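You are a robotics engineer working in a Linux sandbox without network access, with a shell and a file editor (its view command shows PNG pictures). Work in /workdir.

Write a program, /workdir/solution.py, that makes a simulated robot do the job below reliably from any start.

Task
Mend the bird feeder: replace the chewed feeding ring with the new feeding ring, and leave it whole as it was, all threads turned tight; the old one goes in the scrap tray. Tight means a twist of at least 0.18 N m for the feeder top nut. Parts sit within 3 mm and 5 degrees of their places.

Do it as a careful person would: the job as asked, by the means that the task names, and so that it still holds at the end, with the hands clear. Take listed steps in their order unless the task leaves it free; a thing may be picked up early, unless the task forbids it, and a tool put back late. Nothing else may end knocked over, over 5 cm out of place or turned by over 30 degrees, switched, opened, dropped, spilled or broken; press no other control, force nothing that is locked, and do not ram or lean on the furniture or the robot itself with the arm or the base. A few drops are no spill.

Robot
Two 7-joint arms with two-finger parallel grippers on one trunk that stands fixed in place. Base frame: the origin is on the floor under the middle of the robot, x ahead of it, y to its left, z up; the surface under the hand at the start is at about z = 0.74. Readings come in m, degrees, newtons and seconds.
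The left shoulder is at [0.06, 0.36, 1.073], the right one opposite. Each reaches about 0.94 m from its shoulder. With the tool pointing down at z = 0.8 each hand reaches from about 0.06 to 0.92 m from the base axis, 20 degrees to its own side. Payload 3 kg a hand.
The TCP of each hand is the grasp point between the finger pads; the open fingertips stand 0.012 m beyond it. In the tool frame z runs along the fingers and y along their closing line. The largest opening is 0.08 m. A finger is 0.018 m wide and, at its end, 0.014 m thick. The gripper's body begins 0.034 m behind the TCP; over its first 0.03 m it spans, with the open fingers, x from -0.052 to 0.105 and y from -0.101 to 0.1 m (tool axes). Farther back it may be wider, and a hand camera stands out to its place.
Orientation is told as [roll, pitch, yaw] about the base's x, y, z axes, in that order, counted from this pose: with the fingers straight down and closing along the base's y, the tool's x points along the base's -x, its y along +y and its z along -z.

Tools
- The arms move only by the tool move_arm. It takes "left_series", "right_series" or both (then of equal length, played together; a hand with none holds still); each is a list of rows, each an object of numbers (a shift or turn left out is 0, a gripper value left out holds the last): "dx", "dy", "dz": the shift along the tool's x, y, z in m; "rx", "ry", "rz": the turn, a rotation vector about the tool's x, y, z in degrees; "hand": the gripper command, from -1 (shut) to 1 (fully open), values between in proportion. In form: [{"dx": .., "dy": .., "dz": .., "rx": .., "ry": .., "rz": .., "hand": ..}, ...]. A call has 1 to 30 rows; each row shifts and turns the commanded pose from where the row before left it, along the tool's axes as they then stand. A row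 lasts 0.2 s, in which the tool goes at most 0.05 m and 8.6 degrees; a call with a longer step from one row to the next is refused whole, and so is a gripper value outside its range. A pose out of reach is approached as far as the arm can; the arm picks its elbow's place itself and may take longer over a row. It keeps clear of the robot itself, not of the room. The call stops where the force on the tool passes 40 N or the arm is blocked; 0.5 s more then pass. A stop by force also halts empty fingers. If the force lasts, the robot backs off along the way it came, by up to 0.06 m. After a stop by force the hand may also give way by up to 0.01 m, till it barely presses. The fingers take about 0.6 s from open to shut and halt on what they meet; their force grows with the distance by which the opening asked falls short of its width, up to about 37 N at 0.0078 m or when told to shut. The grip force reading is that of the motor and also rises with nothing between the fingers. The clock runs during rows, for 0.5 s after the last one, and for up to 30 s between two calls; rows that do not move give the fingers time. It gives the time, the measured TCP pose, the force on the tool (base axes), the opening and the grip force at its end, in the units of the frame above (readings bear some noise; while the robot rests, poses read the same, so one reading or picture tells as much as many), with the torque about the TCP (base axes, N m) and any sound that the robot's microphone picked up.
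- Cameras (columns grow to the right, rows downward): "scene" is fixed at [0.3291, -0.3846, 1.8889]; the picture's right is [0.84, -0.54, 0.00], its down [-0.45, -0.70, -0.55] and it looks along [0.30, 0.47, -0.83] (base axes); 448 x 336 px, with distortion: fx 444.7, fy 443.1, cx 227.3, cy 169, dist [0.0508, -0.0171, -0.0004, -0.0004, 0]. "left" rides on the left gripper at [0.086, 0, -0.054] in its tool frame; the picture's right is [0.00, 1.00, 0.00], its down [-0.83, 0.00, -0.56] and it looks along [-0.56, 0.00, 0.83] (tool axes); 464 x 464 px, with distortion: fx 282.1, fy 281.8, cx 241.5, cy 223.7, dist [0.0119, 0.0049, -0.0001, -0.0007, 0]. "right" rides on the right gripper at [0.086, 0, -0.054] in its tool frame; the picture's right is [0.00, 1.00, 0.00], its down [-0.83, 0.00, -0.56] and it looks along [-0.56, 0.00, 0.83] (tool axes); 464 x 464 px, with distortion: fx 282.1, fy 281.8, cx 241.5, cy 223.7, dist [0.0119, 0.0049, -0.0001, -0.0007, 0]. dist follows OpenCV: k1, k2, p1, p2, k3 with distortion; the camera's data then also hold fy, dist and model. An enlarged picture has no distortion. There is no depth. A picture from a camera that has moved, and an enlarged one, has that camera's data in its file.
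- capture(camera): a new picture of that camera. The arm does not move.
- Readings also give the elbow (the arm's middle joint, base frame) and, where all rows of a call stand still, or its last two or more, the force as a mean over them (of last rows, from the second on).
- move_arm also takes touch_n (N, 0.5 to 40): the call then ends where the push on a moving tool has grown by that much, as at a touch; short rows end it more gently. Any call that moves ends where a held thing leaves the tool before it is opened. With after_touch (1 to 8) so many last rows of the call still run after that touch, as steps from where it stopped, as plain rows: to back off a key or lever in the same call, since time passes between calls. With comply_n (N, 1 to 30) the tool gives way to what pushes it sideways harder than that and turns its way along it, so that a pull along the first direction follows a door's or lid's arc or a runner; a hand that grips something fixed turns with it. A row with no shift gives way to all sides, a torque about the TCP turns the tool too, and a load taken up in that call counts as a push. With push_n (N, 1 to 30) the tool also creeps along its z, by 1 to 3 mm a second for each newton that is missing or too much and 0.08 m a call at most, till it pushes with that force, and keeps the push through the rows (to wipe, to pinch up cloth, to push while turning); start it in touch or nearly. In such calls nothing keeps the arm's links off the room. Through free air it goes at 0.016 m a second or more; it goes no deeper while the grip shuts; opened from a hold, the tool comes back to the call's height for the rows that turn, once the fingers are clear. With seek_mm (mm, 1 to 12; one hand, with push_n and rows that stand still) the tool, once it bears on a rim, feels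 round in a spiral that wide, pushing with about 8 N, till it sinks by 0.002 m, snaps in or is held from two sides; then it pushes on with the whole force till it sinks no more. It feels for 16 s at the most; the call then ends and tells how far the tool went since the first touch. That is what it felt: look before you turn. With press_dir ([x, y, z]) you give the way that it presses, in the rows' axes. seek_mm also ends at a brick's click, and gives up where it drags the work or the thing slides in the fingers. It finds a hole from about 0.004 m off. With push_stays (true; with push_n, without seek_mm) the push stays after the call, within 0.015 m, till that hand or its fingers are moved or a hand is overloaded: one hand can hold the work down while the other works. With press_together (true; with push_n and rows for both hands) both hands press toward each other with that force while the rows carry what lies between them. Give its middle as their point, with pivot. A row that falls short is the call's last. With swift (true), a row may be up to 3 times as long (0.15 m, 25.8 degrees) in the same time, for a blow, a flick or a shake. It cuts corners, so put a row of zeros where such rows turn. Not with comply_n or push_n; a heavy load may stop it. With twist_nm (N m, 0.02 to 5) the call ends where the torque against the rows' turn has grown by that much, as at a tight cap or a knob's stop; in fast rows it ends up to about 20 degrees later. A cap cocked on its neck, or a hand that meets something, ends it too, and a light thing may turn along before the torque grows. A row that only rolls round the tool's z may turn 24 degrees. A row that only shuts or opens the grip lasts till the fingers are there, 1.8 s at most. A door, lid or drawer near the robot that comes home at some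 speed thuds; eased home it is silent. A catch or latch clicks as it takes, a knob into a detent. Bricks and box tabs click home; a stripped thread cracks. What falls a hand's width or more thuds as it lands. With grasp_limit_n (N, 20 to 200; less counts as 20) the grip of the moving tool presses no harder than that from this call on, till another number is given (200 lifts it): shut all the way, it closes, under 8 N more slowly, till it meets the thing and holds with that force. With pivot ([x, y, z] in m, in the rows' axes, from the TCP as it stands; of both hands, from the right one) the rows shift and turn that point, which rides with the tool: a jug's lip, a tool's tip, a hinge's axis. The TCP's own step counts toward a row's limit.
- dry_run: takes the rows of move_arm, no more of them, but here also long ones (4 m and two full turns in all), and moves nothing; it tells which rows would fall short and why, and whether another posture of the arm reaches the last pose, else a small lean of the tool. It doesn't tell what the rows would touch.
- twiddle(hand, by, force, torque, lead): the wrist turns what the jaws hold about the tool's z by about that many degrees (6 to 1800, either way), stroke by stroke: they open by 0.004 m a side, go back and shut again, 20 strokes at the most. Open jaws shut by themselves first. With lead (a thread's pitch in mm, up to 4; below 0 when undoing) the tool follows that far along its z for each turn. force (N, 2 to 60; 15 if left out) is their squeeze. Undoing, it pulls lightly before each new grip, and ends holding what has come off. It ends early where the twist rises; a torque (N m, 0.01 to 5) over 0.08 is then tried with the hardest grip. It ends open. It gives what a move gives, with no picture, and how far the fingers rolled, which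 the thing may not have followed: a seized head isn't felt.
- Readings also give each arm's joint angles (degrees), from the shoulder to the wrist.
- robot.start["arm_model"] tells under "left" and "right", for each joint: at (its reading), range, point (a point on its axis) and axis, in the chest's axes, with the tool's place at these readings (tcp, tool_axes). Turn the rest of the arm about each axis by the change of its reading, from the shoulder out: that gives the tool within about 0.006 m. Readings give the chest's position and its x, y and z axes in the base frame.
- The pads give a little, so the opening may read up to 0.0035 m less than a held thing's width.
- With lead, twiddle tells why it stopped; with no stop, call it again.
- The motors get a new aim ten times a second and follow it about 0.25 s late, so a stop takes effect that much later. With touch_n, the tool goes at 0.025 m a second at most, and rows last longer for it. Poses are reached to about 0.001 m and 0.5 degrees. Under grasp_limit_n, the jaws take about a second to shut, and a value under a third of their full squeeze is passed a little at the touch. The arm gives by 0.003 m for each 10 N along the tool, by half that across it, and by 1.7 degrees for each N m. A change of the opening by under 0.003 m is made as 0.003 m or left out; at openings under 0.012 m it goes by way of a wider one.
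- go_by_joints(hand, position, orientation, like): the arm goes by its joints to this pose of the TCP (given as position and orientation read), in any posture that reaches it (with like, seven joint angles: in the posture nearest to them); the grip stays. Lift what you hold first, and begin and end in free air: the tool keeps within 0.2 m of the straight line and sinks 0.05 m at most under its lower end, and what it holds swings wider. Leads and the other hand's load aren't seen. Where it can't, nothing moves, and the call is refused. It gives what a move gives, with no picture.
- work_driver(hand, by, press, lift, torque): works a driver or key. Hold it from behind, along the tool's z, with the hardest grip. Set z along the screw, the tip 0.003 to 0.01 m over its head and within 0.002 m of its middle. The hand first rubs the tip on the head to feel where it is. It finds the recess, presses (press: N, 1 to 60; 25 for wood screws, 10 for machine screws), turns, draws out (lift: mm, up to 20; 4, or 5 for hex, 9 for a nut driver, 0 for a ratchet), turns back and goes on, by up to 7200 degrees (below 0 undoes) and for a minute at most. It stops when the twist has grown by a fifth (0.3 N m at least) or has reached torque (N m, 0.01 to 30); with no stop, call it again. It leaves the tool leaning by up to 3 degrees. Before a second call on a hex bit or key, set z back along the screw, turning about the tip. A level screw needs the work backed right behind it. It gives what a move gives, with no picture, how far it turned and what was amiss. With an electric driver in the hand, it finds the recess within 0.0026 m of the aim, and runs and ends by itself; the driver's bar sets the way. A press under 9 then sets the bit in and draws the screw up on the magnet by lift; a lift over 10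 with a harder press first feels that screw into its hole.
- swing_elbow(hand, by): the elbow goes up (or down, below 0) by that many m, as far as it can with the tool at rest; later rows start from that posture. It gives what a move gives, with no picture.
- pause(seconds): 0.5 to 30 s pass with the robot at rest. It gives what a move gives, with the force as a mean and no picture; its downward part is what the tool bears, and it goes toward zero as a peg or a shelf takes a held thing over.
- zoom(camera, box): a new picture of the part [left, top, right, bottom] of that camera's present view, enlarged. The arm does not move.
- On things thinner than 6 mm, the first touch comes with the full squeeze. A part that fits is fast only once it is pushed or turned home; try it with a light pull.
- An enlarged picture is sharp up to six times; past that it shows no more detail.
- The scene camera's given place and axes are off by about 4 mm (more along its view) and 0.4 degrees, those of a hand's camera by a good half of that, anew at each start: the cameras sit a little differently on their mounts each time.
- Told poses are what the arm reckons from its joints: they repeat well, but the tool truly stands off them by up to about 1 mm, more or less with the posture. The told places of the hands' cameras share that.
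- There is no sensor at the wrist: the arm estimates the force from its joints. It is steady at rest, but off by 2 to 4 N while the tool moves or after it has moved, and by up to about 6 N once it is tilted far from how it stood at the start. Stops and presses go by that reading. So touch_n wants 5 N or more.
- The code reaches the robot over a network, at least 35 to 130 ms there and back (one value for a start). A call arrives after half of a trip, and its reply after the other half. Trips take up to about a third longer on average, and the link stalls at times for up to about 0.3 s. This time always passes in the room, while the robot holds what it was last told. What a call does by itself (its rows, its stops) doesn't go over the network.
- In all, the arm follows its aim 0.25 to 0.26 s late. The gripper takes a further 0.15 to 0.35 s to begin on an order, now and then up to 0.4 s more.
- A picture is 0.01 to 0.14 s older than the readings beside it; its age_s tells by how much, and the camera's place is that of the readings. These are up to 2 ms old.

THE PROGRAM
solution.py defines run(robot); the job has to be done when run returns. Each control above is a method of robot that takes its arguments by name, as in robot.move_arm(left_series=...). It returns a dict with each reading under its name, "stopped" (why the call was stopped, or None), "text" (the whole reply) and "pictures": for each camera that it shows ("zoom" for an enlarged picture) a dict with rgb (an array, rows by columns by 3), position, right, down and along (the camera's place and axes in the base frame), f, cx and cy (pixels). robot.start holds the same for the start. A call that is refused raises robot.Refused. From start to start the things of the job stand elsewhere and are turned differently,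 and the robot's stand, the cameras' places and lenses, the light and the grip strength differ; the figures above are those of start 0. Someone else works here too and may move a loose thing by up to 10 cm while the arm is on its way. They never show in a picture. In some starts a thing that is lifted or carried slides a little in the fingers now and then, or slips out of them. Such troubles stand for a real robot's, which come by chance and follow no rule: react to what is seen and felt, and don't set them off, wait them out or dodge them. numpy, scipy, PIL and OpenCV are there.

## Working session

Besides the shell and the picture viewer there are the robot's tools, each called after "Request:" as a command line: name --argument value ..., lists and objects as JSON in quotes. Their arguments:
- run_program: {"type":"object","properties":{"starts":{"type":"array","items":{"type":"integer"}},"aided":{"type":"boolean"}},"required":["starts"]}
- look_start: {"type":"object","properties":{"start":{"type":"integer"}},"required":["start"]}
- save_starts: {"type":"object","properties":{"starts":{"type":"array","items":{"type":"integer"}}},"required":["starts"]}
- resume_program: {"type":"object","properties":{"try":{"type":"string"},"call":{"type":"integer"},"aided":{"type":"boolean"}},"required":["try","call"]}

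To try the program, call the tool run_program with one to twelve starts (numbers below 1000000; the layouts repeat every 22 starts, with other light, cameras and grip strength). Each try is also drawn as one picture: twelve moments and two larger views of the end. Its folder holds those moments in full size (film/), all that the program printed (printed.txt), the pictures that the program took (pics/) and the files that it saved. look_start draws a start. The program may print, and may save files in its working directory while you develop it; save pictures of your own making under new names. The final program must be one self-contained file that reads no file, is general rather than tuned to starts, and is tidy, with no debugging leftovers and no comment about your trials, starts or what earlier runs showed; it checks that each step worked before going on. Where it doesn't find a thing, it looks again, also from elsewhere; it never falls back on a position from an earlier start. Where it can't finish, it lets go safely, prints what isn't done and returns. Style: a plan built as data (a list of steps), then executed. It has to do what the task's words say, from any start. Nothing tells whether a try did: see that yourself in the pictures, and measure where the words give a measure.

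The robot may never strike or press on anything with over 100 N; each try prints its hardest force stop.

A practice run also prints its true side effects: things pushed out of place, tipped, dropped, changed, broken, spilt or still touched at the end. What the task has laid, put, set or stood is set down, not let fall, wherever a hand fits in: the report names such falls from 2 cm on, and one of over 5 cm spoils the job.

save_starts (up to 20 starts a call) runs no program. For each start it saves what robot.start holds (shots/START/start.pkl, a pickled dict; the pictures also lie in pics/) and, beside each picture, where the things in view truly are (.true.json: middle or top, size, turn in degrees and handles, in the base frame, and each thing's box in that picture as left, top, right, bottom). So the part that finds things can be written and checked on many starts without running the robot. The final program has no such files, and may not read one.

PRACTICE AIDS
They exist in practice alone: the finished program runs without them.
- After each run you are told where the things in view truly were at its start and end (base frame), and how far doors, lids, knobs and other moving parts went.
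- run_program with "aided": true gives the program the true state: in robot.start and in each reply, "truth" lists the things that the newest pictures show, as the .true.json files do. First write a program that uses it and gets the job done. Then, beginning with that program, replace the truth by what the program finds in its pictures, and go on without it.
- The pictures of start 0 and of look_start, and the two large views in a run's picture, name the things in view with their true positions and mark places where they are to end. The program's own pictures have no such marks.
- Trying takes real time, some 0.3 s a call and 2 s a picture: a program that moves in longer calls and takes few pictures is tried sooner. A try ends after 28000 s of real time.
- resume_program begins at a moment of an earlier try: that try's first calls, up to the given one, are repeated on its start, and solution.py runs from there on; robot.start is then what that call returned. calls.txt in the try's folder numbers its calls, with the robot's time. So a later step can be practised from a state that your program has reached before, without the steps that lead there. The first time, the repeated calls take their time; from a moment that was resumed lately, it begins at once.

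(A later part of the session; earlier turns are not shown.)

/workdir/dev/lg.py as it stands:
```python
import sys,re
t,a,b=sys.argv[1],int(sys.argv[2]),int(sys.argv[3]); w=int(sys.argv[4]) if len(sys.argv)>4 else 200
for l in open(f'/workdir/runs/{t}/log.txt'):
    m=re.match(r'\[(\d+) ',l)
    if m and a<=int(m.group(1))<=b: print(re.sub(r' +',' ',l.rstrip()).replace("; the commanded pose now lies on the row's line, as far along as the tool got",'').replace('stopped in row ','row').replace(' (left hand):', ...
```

```bash
cd /workdir; for n in "dish" "new ring" "tray"; do echo "== $n"; grep -h "found $n" runs/04*/log.txt runs/05*/log.txt | sed -E 's/.*\(([0-9]+), (np.float[0-9]+\()?([0-9.]+)\)?\).*/\3 \1/' | sort -n | head -12 | tr '\n' ';'; echo; done; grep "found" runs/053_start100/log.txt; python dev/lg.py 053_start97 185 215 220 | head -60
```

```text
== dish
1.32 6;1.46 4;1.97 5;2.22 6;2.23 7;2.39 6;2.44 6;2.47 6;2.49 7;2.5 4;2.52 7;2.59 9;
== new ring
0.73 3;1.0 3;1.11 3;1.24 3;1.29 3;1.46 4;1.63 5;1.66 4;1.74 4;1.94 6;2.18 4;2.25 4;
== tray
0.52 1;2.22 4;2.3 4;2.3 4;2.37 4;2.42 4;2.45 4;2.56 4;2.61 4;2.62 4;2.64 4;2.64 4;
[22 26s] found dish [ 0.7247 -0.0443  0.7404] lean 0.0 (8, np.float64(3.97)) err [ 1.7 -0.3 -0. ] tilt 0 yaw -114.0
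[22 26s] found new ring [0.7782 0.2754 0.7372] lean 0.0 (6, np.float64(3.26)) err [ 4.2  0.4 -2.8] tilt 0 yaw -87.0
[22 26s] found tray [0.9873 0.2388 0.7402] lean 0.0 (1, np.float64(0.52)) err [237.3 518.8   0.2] tilt 0 yaw -90.0 (stale)
[185 369s] pull 18 slack -6.8 F [ 2.2 -2.8 -3.5] w 0.0557 [0.573, 0.166, 0.795] 24 [0.666, 0.134, 0.821] 0 -16.0
[186 369s] held new ring None 0.22/0.65 0.21/0.62 0.25/0.65
[186 369s] held new ring off [-14.4 -0.2 9.5] tilt 15.9 0.37/0.74 0.39/0.68 0.22/0.73 err [ 1.3 -1.8 -0.6] tilt 24 yaw -62.0
[186 369s] spot new ring [0.54 0.25 0.7413]
[188 374s] held new ring off [-0.4 0. 0.8] tilt 0.1 0.57/0.63 0.56/0.63 0.52/0.68 err [ 1.7 -1.8 -0.7] tilt 19 yaw -41.0
[189 376s] mv l [0.535 0.2589 0.7794] yaw 120 d [-0.3 0.6 -0.6] F [ 1.7 -1.5 -0.6] T [-0.11 0.16 0.24] w 0.0557 {'touch_n': 8}
[190 377s] mv l [0.5355 0.2583 0.7773] yaw 120 d [ 0.2 0. 14.7] F [ 2.3 -0.6 -0.6] T [-0.15 0.19 0.08] w 0.0557 {'touch_n': 6} row4 TOUCH
[190 377s] lowered new ring 6.2
[191 379s] spot new ring [0.68 0.51 0.7413]
[193 382s] held new ring off [0.2 0.2 0.8] tilt 0.3 0.55/0.62 0.54/0.62 0.47/0.73 err [ 1.6 -1.8 0.5] tilt 20 yaw -50.0
[194 385s] mv l [0.6764 0.5195 0.7791] yaw 110 d [-0.1 -0.1 0.7] F [ 1.3 -1.9 -1.6] T [-0.14 0.09 0.3 ] w 0.0557 {'touch_n': 8}
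[195 386s] mv l [0.6764 0.5191 0.7775] yaw 110 d [-0.1 -0.5 16.7] F [ 2.2 -1.3 -1.7] T [-0.19 0.13 0.23] w 0.0557 {'touch_n': 6} row3 TOUCH
[195 386s] lowered new ring 7.1
[196 387s] spot new ring [0.5 0.13 0.7413]
[198 392s] held new ring off [ 0. -0.2 -0.1] tilt 0.1 0.57/0.68 0.49/0.76 0.44/0.64 err [ 1.5 -2.3 -0. ] tilt 19 yaw -51.0
[199 394s] mv l [0.4961 0.14 0.7782] yaw 110 d [-0.6 1. -0.7] F [ 1.3 -2.7 -0.8] T [-0.02 0.09 0.24] w 0.0557 {'touch_n': 8}
[200 395s] mv l [0.4964 0.1393 0.777 ] yaw 110 d [-0.3 0.3 14.9] F [ 1.5 -2. -0.3] T [-0.11 0.09 0.17] w 0.0557 {'touch_n': 6} row4 TOUCH
[200 395s] lowered new ring 6.6
[201 396s] Trouble: the new ring could not be set down.
[201 396s] spot new ring [0.54 0.25 0.7413]
[203 398s] held new ring off [-0.2 0.1 -0.6] tilt 0.2 0.58/0.62 0.51/0.73 0.58/0.62 err [ 1.4 -1.4 0.1] tilt 18 yaw -41.0
[204 400s] mv l [0.5345 0.2585 0.779 ] yaw 120 d [-0.7 0.1 0.1] F [ 2.3 -1.5 -0.4] T [-0.06 0.2 0.18] w 0.0557 {'touch_n': 8}
[205 402s] mv l [0.5347 0.2586 0.7766] yaw 120 d [-0.5 0.2 14.7] F [ 2.4 -1.2 -1.4] T [-0.09 0.21 0.13] w 0.0557 {'touch_n': 6} row4 TOUCH
[205 402s] lowered new ring 5.7
[209 406s] seen new ring [0.5427 0.2528 0.7415] lean 0.6 0.86/0.76 err [0.8 0.7 1.5] tilt 0 yaw -46.0
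[209 406s] way old ring left tilt 65 yaw 110 lean 0 lands 0
[211 408s] seen dish [0.6677 0.1343 0.7421] lean 0.4 0.82/0.83 err [1.2 0.2 1.7] tilt 0 yaw -16.0
[213 410s] seen old ring [0.6671 0.1338 0.7491] lean 0.3 0.82/0.69 err [1. 0.8 1.1] tilt 0 yaw -15.0
[213 410s] ports old ring 73
[215 415s] mv l [0.666 0.1367 0.7844] yaw 110 d [ 0.4 0.7 -1.6] F [ 2.9 -2.9 -1.9] T [-0.12 0.29 0.14] w 0.0795 {'touch_n': 9}
```

```bash
cd /workdir/dev; python lg.py 053_start102 45 70 220 | head -50; python lg.py 053_start109 0 2000 200 | grep -E "twists|gap" | tail -20
```

```text
[46 88s] mv l [0.6334 0.3752 0.904 ] yaw -201 d [ 0.6 -2.4 -2.3] F [-0.9 -1.3 -1.1] T [-0.09 -0.05 -0.16] w 0.0423
[59 115s] seen roof None None 0.08/0.78
[59 115s] Trouble: the nut is not between the fingers.
[63 124s] seen dish [0.6342 0.3739 0.7404] lean 0.3 0.83/0.97 err [ 0.1 1.4 -0. ] tilt 0 yaw -69.0
[65 126s] seen nut [0.6341 0.3725 0.8936] lean 0.5 0.63/0.96 err [0.1 0.6 0.6] tilt 0 yaw 130.0
[67 130s] mv l [0.6342 0.3722 0.9072] yaw -0 d [ 0.3 0.1 -0.1] F [-0.8 -0.5 -2.7] T [ 0. -0.06 -0.06] w 0.08 {'touch_n': 9}
[70 134s] seen roof [0.6339 0.3732 0.8468] lean 0.1 0.79/0.90 err [-0. 0.2 0.8] tilt 0 yaw -69.0
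[70 134s] seen nut [0.6346 0.3722 0.8942] lean 0.2 0.76/0.88 0.76/0.87 0.73/0.89 err [0.6 0.2 1.2] tilt 0 yaw 130.0
[70 134s] gap 3.48
[327 560s] twists [0.11] -0.2
[328 564s] twists [-0.01] -0.2
[331 569s] gap 0.80
[336 581s] twists [-0.02] -0.2
[337 583s] twists [0.25] -0.2
[338 584s] twists [0.25 0.19] -0.2
[339 585s] twists [0.25 0.19 0.17] -0.2
[340 586s] twists [0.25 0.19 0.17 0.13] -0.2
[341 591s] twists [0.22] -0.2
[342 592s] twists [0.22 0.24] -0.2
[343 593s] twists [0.22 0.24 0.37] -0.2
[344 594s] twists [0.22 0.24 0.37 0.25] -0.2
[345 595s] twists [0.22 0.24 0.37 0.25 0.29] -0.2
[346 596s] twists [0.22 0.24 0.37 0.25 0.29 0.33] -0.2
[347 597s] twists [0.22 0.24 0.37 0.25 0.29 0.33 0.44] -0.2
[348 598s] twists [0.22 0.24 0.37 0.25 0.29 0.33 0.44 0.35] -0.2
[349 599s] twists [0.22 0.24 0.37 0.25 0.29 0.33 0.44 0.35 0.41] -0.2
[350 600s] twists [0.22 0.24 0.37 0.25 0.29 0.33 0.44 0.35 0.41 0.2 ] -0.2
[351 600s] twists [0.22 0.24 0.37 0.25 0.29 0.33 0.44 0.35 0.41 0.2 0.24] -0.2
[354 603s] gap 0.39
```

```bash
cd /workdir/runs/053_start102; grep -n "" calls.txt | sed -n 52,62p; ls pics | head -30; python ../../dev/lg.py 053_start102 30 60 220 | tail -20
```

```text
52:52 101.4 s move_arm
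53:53 102.4 s move_arm
54:54 104.3 s move_arm
55:55 106.0 s move_arm
56:56 109.6 s move_arm
57:57 111.2 s move_arm
58:58 114.8 s move_arm
59:59 115.0 s zoom
60:60 116.5 s move_arm
61:61 118.1 s move_arm
62:62 124.2 s move_arm
000_left.json
000_left.png
000_right.json
000_right.png
000_scene.json
000_scene.png
006_right.json
006_right.png
008_right.json
008_right.png
010_right.json
010_right.png
013_right.json
013_right.png
016_left.json
016_left.png
019_left.json
019_left.png
021_left.json
021_left.png
023_left.json
023_left.png
026_scene.json
026_scene.png
029_zoom.json
029_zoom.png
031_zoom.json
031_zoom.png
034_zoom.json
034_zoom.png
[30 56s] exam roof left cam [ 1.1 -0.3 1.1] [0.6316 0.3773 0.8481] axis [ 0.0064 -0.0211 0.9998] lean 1.3 [('1', 0.85, 0.86)] err [-0.3 0.8 1. ] tilt 1 yaw -68.0
[30 56s] joints left [ 5. 8. -28. 118. 2. 48. -104.] [ 24. 12. -14. 123. 62. 68. 68.]
[30 56s] STEP unscrew the nut cpu 20
[32 62s] seen dish [0.6315 0.3791 0.7421] lean 0.9 0.82/0.91 err [-0.1 -0. 0.7] tilt 1 yaw -70.0
[34 64s] seen nut [0.632 0.3772 0.892 ] lean 0.8 0.71/0.91 err [0. 1. 1.] tilt 1 yaw -70.0
[36 68s] mv l [0.6319 0.3769 0.9059] yaw -0 d [0.2 0.8 0. ] F [ 0.3 1.5 -1.4] T [-0.18 0.2 0.03] w 0.08 {'touch_n': 9}
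[39 72s] seen roof [0.6317 0.3771 0.8484] lean 1.3 0.80/1.00 err [-0.2 0.6 1.4] tilt 1 yaw -68.0
[39 72s] seen nut [0.6329 0.3764 0.8931] lean 0.7 0.66/0.91 0.62/0.91 0.61/0.91 err [0.8 0.3 2.1] tilt 1 yaw -70.0
[39 72s] gap 0.67
[43 79s] mv l [0.6346 0.3768 0.9058] yaw -160 d [ 1.1 1.9 -1.4] F [-2.4 1.8 11. ] T [ 0.14 -0.09 -0.14] w 0.0253 {'push_n': 15}
[44 82s] mv l [0.6336 0.3769 0.9065] yaw 110 d [-1. 0.1 -0.2] F [ 0.9 -0.2 4.9] T [ 0. 0.02 -0.09] w 0.0253 {'push_n': 4}
[46 88s] mv l [0.6334 0.3752 0.904 ] yaw -201 d [ 0.6 -2.4 -2.3] F [-0.9 -1.3 -1.1] T [-0.09 -0.05 -0.16] w 0.0423
[59 115s] seen roof None None 0.08/0.78
[59 115s] Trouble: the nut is not between the fingers.
```

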